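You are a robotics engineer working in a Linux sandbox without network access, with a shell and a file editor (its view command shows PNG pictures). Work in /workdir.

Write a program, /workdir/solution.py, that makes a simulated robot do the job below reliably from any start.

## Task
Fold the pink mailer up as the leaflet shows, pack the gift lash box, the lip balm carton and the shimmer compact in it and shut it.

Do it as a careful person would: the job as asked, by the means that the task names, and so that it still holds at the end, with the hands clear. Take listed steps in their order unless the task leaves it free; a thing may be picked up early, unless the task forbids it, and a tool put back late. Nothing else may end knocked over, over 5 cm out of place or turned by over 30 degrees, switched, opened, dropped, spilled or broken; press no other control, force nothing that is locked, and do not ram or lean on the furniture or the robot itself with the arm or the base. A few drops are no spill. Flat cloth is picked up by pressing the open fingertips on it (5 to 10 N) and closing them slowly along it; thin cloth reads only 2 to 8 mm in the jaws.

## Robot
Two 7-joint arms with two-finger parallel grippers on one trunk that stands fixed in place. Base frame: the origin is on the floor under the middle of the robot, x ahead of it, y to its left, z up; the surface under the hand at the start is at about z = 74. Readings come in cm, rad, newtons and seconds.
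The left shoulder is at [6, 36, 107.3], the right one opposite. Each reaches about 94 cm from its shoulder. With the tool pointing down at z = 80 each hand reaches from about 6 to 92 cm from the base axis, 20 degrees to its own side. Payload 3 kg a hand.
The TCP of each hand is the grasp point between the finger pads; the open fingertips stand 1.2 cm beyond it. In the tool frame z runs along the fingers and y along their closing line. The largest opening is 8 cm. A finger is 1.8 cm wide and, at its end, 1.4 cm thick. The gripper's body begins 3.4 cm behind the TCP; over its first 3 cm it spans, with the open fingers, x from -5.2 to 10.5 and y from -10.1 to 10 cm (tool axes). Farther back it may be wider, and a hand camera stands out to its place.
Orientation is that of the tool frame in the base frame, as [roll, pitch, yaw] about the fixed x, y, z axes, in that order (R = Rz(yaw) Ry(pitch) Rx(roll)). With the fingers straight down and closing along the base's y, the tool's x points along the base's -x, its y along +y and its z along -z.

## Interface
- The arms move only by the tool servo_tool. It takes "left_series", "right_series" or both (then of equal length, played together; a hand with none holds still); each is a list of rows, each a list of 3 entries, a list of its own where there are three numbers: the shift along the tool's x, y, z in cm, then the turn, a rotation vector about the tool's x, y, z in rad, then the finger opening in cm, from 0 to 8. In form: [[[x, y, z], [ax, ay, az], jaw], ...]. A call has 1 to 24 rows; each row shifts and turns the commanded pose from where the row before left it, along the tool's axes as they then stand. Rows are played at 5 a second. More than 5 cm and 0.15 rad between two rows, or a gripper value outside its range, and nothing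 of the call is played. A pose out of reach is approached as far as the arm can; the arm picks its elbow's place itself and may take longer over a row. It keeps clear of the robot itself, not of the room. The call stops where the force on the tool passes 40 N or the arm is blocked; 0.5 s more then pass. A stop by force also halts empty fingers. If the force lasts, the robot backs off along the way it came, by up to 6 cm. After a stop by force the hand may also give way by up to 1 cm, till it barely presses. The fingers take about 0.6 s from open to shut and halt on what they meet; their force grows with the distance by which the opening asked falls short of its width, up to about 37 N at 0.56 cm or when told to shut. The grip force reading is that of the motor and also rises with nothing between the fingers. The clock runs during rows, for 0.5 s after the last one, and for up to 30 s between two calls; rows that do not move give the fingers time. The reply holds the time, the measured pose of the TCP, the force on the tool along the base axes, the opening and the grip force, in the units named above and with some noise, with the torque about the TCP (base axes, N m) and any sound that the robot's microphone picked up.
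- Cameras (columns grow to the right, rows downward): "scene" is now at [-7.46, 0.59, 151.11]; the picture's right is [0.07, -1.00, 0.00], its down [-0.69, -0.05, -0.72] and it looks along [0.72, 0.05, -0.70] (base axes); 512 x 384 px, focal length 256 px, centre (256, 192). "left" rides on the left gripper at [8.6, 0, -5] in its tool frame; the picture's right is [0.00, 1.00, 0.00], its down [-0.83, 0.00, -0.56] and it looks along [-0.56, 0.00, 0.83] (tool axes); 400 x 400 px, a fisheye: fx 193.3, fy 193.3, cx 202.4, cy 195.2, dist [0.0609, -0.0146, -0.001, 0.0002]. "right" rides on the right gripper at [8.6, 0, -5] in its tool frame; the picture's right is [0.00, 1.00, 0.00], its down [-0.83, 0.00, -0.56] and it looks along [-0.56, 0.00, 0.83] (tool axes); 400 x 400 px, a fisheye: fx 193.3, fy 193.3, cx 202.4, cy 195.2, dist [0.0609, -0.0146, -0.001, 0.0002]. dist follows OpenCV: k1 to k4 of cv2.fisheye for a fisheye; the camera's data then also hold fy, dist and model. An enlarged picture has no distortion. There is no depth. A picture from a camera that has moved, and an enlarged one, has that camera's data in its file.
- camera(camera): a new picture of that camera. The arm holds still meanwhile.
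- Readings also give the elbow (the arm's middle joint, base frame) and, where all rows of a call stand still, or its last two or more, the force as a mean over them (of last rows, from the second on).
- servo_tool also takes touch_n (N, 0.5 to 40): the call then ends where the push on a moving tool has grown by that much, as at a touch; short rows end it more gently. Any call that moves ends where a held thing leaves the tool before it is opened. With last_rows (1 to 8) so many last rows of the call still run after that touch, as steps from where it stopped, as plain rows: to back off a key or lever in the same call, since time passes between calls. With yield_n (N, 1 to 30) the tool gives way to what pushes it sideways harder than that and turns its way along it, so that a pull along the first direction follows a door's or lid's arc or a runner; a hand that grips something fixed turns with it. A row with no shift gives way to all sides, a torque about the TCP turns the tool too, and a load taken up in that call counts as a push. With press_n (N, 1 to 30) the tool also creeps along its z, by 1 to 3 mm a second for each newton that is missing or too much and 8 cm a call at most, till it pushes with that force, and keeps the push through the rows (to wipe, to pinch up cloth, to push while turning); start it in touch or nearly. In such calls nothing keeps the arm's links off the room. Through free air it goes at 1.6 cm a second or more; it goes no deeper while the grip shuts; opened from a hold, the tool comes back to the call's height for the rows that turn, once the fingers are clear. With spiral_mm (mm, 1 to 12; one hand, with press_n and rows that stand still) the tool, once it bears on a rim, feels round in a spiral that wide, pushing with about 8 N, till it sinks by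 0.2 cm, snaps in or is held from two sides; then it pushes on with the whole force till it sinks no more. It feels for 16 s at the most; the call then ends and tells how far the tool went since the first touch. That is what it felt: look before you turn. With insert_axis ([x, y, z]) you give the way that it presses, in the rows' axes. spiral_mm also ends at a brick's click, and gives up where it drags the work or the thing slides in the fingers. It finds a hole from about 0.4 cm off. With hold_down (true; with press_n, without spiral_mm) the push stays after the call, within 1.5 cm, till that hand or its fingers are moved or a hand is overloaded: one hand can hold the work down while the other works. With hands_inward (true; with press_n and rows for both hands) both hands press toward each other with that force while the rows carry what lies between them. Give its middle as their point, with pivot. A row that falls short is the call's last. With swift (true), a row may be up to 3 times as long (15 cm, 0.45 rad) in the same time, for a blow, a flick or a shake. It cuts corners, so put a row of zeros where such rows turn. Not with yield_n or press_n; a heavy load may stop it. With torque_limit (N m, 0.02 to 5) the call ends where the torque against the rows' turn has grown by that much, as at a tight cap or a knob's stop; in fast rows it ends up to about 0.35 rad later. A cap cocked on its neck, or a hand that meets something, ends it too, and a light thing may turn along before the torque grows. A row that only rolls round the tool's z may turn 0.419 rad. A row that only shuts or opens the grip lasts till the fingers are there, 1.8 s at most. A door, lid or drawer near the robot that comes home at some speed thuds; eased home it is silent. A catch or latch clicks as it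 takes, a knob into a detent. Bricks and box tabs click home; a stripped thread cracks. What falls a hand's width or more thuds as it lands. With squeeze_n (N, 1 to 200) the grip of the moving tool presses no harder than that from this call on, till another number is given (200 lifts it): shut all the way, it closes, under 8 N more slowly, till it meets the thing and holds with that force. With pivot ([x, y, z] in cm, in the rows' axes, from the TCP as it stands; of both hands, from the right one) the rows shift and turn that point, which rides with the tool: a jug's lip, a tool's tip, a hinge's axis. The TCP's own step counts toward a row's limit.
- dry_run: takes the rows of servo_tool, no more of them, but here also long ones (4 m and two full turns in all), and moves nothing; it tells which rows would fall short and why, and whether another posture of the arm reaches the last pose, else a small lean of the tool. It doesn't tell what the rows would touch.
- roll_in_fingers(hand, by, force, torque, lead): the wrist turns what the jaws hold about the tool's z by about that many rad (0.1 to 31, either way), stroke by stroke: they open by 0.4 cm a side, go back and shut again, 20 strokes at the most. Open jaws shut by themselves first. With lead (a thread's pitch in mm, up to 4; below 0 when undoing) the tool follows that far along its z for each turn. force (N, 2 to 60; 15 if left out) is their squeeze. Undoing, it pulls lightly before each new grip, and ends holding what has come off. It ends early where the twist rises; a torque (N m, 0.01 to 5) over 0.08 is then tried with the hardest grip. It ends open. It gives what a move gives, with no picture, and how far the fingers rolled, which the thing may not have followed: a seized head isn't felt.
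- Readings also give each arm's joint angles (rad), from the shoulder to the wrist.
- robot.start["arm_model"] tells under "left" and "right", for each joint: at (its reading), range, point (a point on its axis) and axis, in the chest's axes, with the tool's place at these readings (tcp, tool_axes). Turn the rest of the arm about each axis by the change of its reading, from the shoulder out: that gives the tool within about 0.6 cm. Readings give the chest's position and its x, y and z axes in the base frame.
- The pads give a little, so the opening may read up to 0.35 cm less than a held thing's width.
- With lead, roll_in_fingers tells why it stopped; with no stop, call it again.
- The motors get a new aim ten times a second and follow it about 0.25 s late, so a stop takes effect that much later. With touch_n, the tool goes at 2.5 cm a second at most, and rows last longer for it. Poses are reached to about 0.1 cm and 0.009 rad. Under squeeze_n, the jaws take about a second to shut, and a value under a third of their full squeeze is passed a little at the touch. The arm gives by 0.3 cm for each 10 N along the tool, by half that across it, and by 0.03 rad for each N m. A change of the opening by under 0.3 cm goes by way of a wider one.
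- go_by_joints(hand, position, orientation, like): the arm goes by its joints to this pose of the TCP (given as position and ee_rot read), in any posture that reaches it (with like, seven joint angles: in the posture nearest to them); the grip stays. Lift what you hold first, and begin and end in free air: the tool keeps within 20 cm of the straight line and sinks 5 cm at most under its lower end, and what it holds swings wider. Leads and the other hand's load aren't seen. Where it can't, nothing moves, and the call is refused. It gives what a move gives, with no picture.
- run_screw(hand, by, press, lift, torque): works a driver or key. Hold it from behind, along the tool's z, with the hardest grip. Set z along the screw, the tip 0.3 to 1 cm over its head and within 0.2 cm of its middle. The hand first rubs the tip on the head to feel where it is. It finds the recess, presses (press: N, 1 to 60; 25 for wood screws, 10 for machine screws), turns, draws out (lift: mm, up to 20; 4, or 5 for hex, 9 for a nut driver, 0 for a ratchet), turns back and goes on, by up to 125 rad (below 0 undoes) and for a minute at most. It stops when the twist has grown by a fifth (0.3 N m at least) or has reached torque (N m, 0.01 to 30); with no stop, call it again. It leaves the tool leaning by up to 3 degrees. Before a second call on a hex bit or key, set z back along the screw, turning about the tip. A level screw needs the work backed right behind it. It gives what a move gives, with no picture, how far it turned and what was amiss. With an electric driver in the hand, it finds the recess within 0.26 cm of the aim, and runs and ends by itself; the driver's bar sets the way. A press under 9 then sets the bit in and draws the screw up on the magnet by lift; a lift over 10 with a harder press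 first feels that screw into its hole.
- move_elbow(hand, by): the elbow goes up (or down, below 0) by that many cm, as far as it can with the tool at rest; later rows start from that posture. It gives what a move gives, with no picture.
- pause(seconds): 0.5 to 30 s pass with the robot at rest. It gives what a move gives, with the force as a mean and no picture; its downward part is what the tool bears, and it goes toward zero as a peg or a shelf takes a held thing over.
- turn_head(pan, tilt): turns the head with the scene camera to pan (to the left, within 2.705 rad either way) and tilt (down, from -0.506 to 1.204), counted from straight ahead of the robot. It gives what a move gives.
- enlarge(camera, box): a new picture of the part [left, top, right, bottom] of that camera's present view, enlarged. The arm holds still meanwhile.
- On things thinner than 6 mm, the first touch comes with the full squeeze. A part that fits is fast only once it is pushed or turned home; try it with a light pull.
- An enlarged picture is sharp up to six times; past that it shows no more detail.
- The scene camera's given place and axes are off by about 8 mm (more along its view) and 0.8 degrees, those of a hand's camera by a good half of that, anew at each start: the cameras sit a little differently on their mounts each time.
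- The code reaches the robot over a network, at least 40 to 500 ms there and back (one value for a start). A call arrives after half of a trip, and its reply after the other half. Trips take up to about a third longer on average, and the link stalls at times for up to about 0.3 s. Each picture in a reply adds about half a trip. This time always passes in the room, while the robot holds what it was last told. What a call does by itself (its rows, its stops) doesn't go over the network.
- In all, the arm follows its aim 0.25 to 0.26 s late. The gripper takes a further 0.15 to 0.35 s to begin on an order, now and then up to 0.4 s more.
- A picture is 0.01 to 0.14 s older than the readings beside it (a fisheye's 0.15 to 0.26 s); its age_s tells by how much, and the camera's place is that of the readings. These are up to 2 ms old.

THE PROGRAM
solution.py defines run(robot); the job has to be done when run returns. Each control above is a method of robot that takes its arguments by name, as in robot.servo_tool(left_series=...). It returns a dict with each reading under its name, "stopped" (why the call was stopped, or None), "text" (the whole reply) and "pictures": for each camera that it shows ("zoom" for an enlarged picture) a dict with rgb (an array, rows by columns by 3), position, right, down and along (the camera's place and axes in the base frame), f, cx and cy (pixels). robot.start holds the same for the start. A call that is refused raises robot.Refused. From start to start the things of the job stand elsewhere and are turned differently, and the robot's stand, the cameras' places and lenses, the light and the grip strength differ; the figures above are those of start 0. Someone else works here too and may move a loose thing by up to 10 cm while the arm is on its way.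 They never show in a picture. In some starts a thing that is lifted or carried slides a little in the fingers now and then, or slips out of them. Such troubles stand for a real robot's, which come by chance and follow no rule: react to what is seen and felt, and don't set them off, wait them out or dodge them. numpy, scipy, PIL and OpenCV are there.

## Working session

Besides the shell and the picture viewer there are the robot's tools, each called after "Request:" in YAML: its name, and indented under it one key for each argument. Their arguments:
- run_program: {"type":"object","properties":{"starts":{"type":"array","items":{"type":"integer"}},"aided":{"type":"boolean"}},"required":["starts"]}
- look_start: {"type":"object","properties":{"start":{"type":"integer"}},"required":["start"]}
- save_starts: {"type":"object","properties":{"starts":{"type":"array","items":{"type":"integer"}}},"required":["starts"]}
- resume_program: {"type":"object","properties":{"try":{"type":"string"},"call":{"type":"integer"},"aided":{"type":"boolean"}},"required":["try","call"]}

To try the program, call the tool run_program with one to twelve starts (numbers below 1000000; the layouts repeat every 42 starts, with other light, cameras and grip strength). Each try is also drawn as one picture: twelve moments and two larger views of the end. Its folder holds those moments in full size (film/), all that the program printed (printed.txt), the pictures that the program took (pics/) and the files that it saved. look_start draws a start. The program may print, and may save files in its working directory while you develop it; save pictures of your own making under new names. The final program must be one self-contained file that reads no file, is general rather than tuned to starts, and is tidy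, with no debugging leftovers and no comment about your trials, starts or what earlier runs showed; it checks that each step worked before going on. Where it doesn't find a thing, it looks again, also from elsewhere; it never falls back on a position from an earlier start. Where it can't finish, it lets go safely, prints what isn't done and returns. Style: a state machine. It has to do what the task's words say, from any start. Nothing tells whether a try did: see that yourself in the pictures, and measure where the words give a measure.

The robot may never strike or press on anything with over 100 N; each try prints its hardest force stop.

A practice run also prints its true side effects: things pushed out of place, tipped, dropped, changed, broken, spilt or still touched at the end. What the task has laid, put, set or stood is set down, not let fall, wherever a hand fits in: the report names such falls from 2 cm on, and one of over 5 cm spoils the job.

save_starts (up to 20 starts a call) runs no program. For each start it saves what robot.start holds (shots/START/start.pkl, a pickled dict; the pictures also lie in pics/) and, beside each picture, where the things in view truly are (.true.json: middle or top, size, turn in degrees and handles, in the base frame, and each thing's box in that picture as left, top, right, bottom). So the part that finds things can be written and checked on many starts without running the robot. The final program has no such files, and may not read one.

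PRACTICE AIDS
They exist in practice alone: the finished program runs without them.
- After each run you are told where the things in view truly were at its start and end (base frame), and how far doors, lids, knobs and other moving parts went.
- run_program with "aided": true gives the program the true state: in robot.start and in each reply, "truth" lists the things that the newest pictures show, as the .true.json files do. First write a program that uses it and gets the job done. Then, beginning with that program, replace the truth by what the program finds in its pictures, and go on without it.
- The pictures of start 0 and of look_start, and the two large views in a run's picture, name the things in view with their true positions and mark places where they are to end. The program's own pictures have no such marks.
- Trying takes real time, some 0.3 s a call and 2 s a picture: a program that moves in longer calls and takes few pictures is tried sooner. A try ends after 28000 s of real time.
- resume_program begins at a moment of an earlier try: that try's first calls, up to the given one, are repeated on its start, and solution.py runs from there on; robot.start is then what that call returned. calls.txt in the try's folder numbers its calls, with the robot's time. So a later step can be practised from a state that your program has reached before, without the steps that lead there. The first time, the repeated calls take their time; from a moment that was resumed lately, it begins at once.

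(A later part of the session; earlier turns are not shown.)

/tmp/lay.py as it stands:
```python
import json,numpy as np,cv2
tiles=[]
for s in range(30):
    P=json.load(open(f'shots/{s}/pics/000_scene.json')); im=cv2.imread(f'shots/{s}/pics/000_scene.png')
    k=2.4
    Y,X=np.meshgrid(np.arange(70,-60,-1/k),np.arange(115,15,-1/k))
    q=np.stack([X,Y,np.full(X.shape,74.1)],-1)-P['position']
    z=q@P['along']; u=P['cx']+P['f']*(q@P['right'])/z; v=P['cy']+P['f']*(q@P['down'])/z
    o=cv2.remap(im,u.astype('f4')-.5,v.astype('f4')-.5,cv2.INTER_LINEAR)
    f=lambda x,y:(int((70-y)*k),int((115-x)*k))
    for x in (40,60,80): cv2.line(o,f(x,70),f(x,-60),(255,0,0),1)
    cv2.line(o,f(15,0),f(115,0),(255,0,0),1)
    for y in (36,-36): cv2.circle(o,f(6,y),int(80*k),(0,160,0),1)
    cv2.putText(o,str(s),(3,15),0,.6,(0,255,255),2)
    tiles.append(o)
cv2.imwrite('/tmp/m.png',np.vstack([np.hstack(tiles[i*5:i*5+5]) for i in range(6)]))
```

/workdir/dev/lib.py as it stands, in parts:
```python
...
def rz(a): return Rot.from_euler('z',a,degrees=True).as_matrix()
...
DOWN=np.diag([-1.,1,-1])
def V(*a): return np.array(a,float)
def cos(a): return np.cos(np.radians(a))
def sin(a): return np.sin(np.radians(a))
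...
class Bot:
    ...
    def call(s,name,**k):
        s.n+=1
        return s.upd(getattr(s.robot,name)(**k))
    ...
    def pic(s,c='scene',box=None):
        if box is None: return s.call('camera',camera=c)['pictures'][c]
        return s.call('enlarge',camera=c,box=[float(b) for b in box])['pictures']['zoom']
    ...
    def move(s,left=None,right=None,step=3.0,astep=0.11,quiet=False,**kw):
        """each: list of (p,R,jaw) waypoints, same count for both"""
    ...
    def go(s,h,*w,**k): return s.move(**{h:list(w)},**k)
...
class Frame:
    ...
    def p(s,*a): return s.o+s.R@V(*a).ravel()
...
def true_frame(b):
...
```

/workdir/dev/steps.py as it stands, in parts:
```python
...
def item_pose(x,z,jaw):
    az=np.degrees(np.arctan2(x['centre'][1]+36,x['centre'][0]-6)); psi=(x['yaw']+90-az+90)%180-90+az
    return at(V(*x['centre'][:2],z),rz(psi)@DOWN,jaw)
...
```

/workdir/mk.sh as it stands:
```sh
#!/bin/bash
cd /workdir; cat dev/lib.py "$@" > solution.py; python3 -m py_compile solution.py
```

View /tmp/m.png

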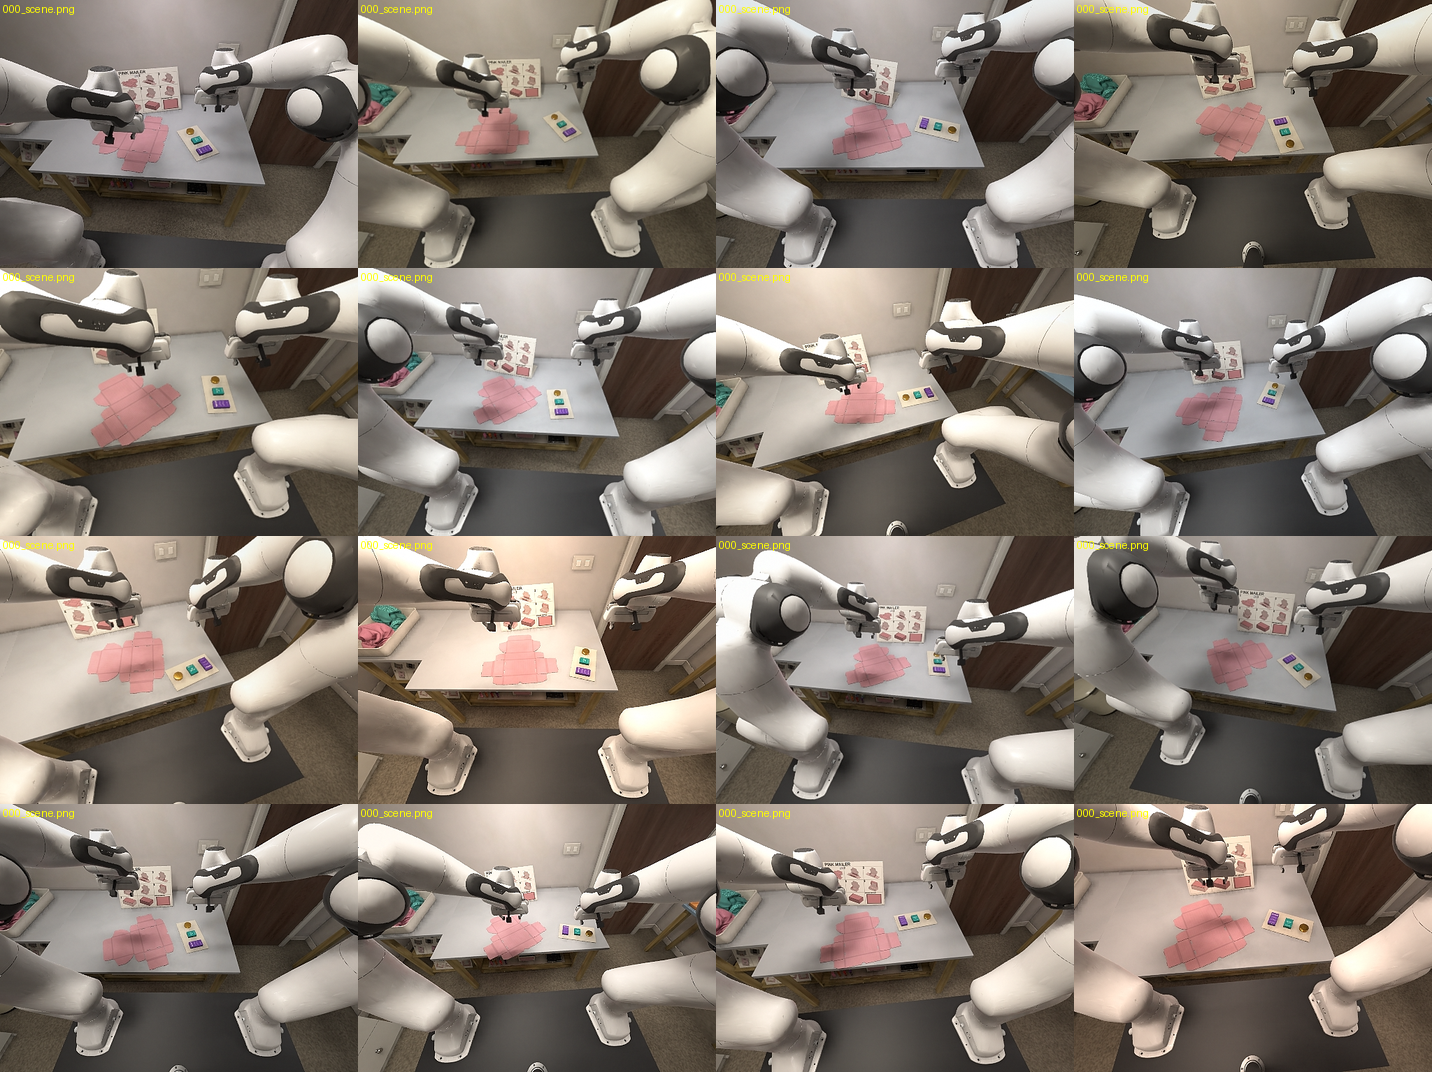

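```bash
cd /workdir; python3 dev/lay.py; python3 - <<'E'
import json,pickle,numpy as np
L=[]
for s in range(30):
    T={}
    for c in ['scene','left','right']:
        for t in json.load(open(f'shots/{s}/pics/000_{c}.true.json'))['things']: T[t['name']]=t
    st=pickle.load(open(f'shots/{s}/start.pkl','rb'))
    m=T['pink mailer']; b=T.get('gift board'); l=[t for n,t in T.items() if 'leaf' in n or 'sheet' in n or 'instr' in n]
    print(s,m['centre'],m['yaw'],'B',b and (b['centre'][:2],b['yaw']),'L',l and (l[0]['centre'][:2],l[0]['yaw']),np.round(st['left_position']).tolist(),np.round(st['right_position']).tolist())
print(set(T)); print(st.keys()); print(st['pictures']['left'].keys())
E
```

```text
0 [69.0, 25.3, 74.1] -5.0 B ([69.8, -6.7], 118.0) L [] [44.0, 27.0, 101.0] [67.0, -13.0, 101.0]
1 [55.9, 10.0, 74.1] -86.0 B ([61.1, -23.9], -97.0) L [] [65.0, 24.0, 99.0] [60.0, -27.0, 105.0]
2 [54.4, 25.4, 74.1] -91.0 B ([63.7, -21.8], 118.0) L [] [52.0, 21.0, 99.0] [65.0, -25.0, 105.0]
3 [53.2, 16.0, 74.1] -73.0 B ([60.6, -25.2], -19.0) L [] [60.0, 20.0, 102.0] [64.0, -28.0, 105.0]
4 [48.7, 5.0, 74.1] -26.0 B ([42.8, -23.0], -80.0) L [] [52.0, 12.0, 108.0] [45.0, -26.0, 105.0]
5 [44.5, 10.3, 74.1] -59.0 B ([49.7, -33.3], 83.0) L [] [41.0, 3.0, 106.0] [41.0, -37.0, 104.0]
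6 [60.2, 22.3, 74.1] -53.0 B ([61.7, -11.8], 96.0) L [] [61.0, 31.0, 105.0] [61.0, -23.0, 107.0]
7 [51.7, 6.2, 74.1] -105.0 B None L [] [48.0, 8.0, 97.0] [38.0, -37.0, 107.0]
8 [55.5, 12.6, 74.1] -14.0 B ([65.9, -25.5], 60.0) L [] [63.0, 18.0, 101.0] [53.0, -28.0, 101.0]
9 [59.0, -0.5, 74.1] -11.0 B ([40.7, -25.5], -169.0) L [] [57.0, 4.0, 103.0] [51.0, -35.0, 98.0]
10 [54.3, 11.5, 74.1] -85.0 B ([58.3, -29.5], 75.0) L [] [50.0, 17.0, 108.0] [54.0, -40.0, 105.0]
11 [63.9, 20.6, 74.1] -61.0 B None L [] [64.0, 27.0, 102.0] [48.0, -22.0, 102.0]
12 [53.1, 27.4, 74.1] -149.0 B ([54.3, -20.2], -47.0) L [] [62.0, 29.0, 107.0] [53.0, -19.0, 106.0]
13 [53.1, 19.5, 74.1] 20.0 B ([55.4, -8.6], 105.0) L [] [58.0, 30.0, 105.0] [52.0, -14.0, 101.0]
14 [56.1, 9.9, 74.1] -59.0 B ([58.2, -35.9], -15.0) L [] [53.0, 10.0, 97.0] [45.0, -35.0, 98.0]
15 [51.5, 14.1, 74.1] -82.0 B None L [] [58.0, 26.0, 98.0] [61.0, -30.0, 106.0]
16 [40.1, 17.3, 74.1] -67.0 B ([46.7, -25.8], -26.0) L [] [55.0, 11.0, 100.0] [58.0, -25.0, 102.0]
17 [40.7, 29.0, 74.1] -74.0 B ([53.7, -19.3], 145.0) L [] [59.0, 36.0, 102.0] [62.0, -24.0, 108.0]
18 [49.2, 9.3, 74.1] -86.0 B ([71.6, -19.4], 1.0) L [] [63.0, 22.0, 105.0] [59.0, -34.0, 102.0]
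19 [60.5, 14.5, 74.1] -68.0 B ([61.4, -19.0], 101.0) L [] [63.0, 25.0, 101.0] [57.0, -24.0, 100.0]
20 [59.4, 1.1, 74.1] -4.0 B ([47.3, -30.2], 1.0) L [] [48.0, 6.0, 98.0] [47.0, -43.0, 99.0]
21 [45.1, 13.5, 74.1] -39.0 B ([51.1, -32.6], -9.0) L [] [48.0, 6.0, 103.0] [51.0, -41.0, 106.0]
22 [58.7, 15.7, 74.1] -46.0 B ([76.2, -23.5], -59.0) L [] [51.0, 22.0, 108.0] [60.0, -32.0, 97.0]
23 [63.9, 0.9, 74.1] -25.0 B ([55.2, -29.9], 161.0) L [] [48.0, 7.0, 104.0] [44.0, -36.0, 107.0]
24 [54.6, 9.5, 74.1] -55.0 B ([47.7, -29.1], 8.0) L [] [49.0, 15.0, 99.0] [54.0, -31.0, 106.0]
25 [62.5, 16.3, 74.1] 17.0 B ([58.6, -15.7], -47.0) L [] [61.0, 21.0, 101.0] [52.0, -25.0, 103.0]
26 [55.2, 11.2, 74.1] 28.0 B ([49.3, -22.7], 21.0) L ([91.2, 12.1], -98.0) [65.0, 19.0, 104.0] [47.0, -31.0, 106.0]
27 [55.0, 7.5, 74.1] -87.0 B ([61.5, -35.7], 28.0) L [] [62.0, 14.0, 106.0] [41.0, -33.0, 99.0]
28 [50.6, 15.9, 74.1] -84.0 B ([44.3, -34.3], 47.0) L [] [60.0, 16.0, 106.0] [53.0, -42.0, 98.0]
29 [43.3, 26.2, 74.1] -84.0 B ([45.0, -26.4], 75.0) L [] [50.0, 17.0, 103.0] [62.0, -23.0, 107.0]
{'pink mailer left back ear', 'pink mailer inside', 'shimmer compact', 'pink mailer right inner wall', 'pink mailer right outer wall', 'pink mailer', 'pink mailer right back ear', 'pink mailer right lid wing', 'gift board', 'pink mailer back wall', 'pink mailer front wall', 'pink mailer lid', 'pink mailer right wall top', 'lip balm carton', 'pink mailer right front ear', 'gift lash box'}
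dict_keys(['stopped', 'text', 'time_s', 'left_position', 'left_ee_rot', 'left_contact_force', 'left_ft_torque', 'left_width', 'left_finger_force', 'left_joint angles', 'left_elbow', 'right_position', 'right_ee_rot', 'right_contact_force', 'right_ft_torque', 'right_width', 'right_finger_force', 'right_joint angles', 'right_elbow', 'chest position', 'chest axes', 'head pan, tilt', 'pictures', 'arm_model'])
dict_keys(['position', 'right', 'down', 'along', 'f', 'cx', 'cy', 'fy', 'dist', 'model', 'age_s', 'rgb'])
```

View /tmp/lay.png

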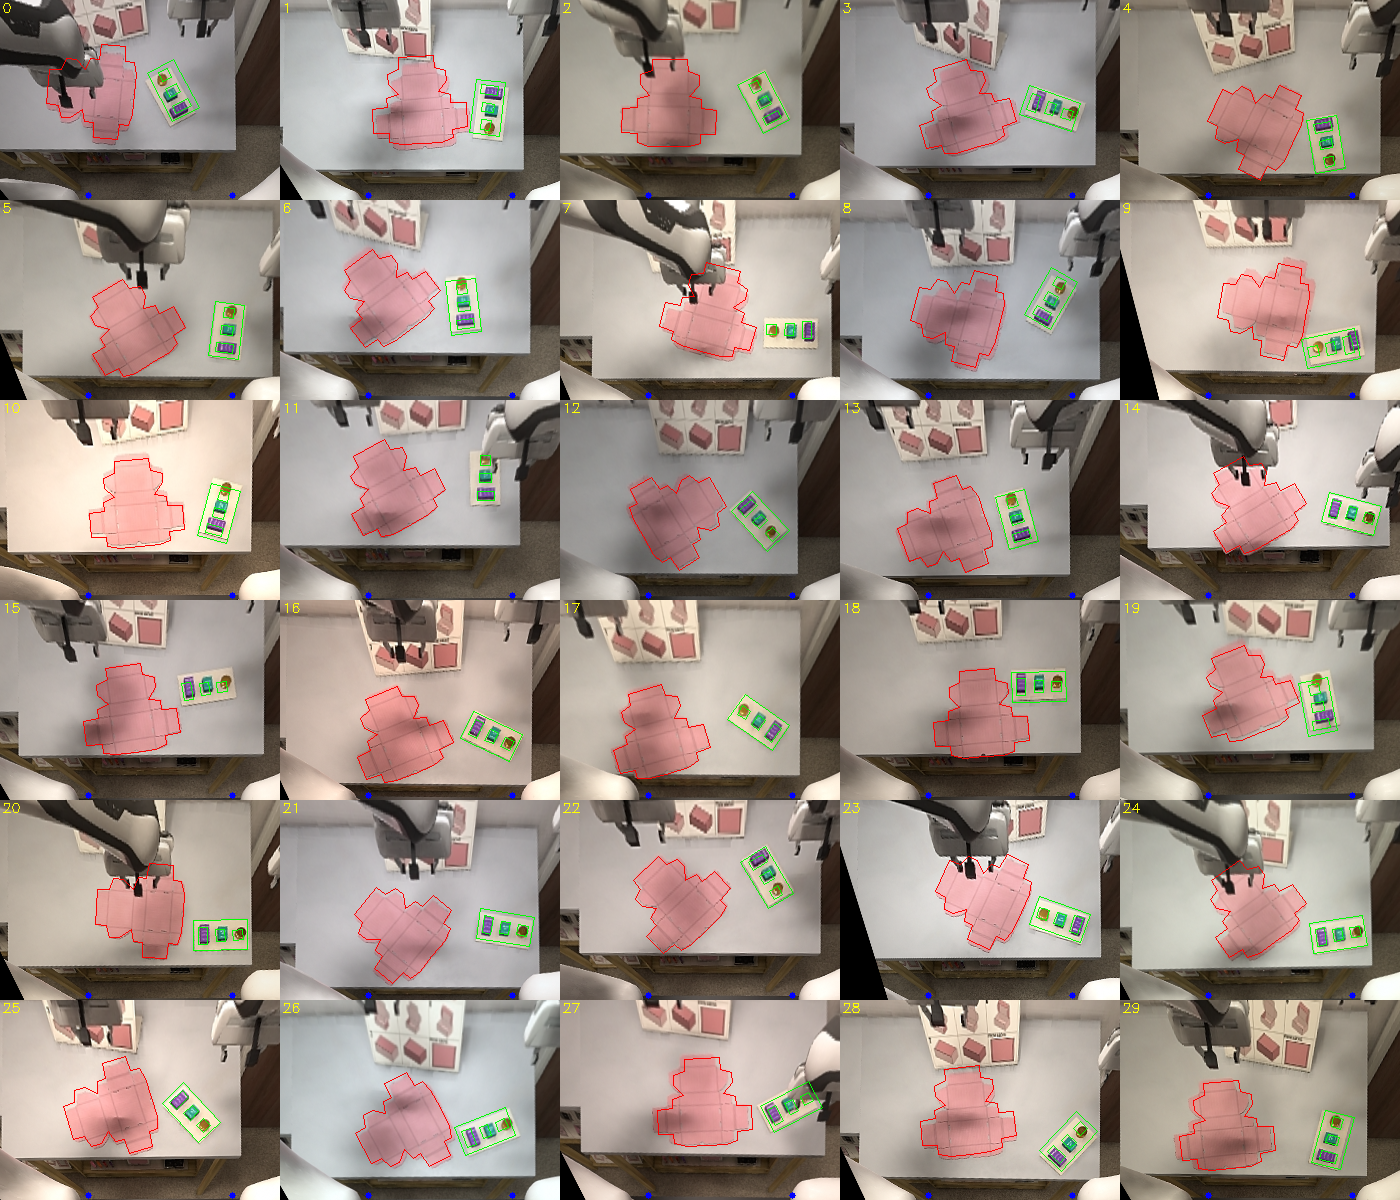

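```bash
cd /workdir; cat > dev/e18.py <<'E'
import pickle
def run_(robot):
    b=Bot(robot); D={'start':b.r['pictures']}
    def down(x,y,z,psi): return (V(x,y,z),rz(psi)@DOWN,8)
    def zoom(c,w):
        P=D['scene']; q=c-P['position']; z=q@P['along']
        u=P['cx']+P['f']*(q@P['right'])/z; v=P['cy']+P['f']*(q@P['down'])/z; w=P['f']*w/z
        return b.pic('scene',[max(0,u-w),max(0,v-w*.75),min(512,u+w),min(384,v+w*.75)])
    HL,HR=down(38,52,103,0),down(38,-50,103,0)
    b.move(left=[HL],right=[HR],step=4.5,astep=0.14)
    b.call('turn_head',pan=0.1,tilt=0.85)
    D['scene']=b.pic('scene'); F=true_frame(b); c=F.p(0,6,0)
    D['zoom']=zoom(c,34); F=true_frame(b); D['wide']=zoom(V(62,5,74),62)
    def over(psi,back,z=100): return down(c[0]-back*cos(psi),c[1]-back*sin(psi),z,psi)
    for i,w in enumerate((over(-75,14),over(-20,4,98),over(25,16))):
        w[0][0]=np.clip(w[0][0],38,64); b.go('left',w,step=4.5,astep=0.14); D['left%d'%i]=b.pic('left')
    b.move(left=[HL],right=[over(55,22,98)],step=4.5,astep=0.14); D['right0']=b.pic('right')
    b.go('right',HR,step=4.5,astep=0.14); D['zoom2']=zoom(c,34); D['truth']=dict(b.T)
    t=b.T['lip balm carton']; D['items']=zoom(V(*t['centre']),20)
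    for n in ('gift lash box','shimmer compact'):
        t=b.T[n]; b.go('right',item_pose(t,88,8),step=4.5,astep=0.14); D[n+'88']=b.pic('right'); D[n+'88T']=dict(b.T); t=b.T[n]
        b.go('right',item_pose(t,80.5,8)); D[n+'80']=b.pic('right'); D[n+'80T']=dict(b.T)
    D['truth2']=dict(b.T)
    pickle.dump(D,open('data.pkl','wb'))
E
./mk.sh dev/steps.py dev/kin.py dev/e18.py
```

```text
(no output)
```

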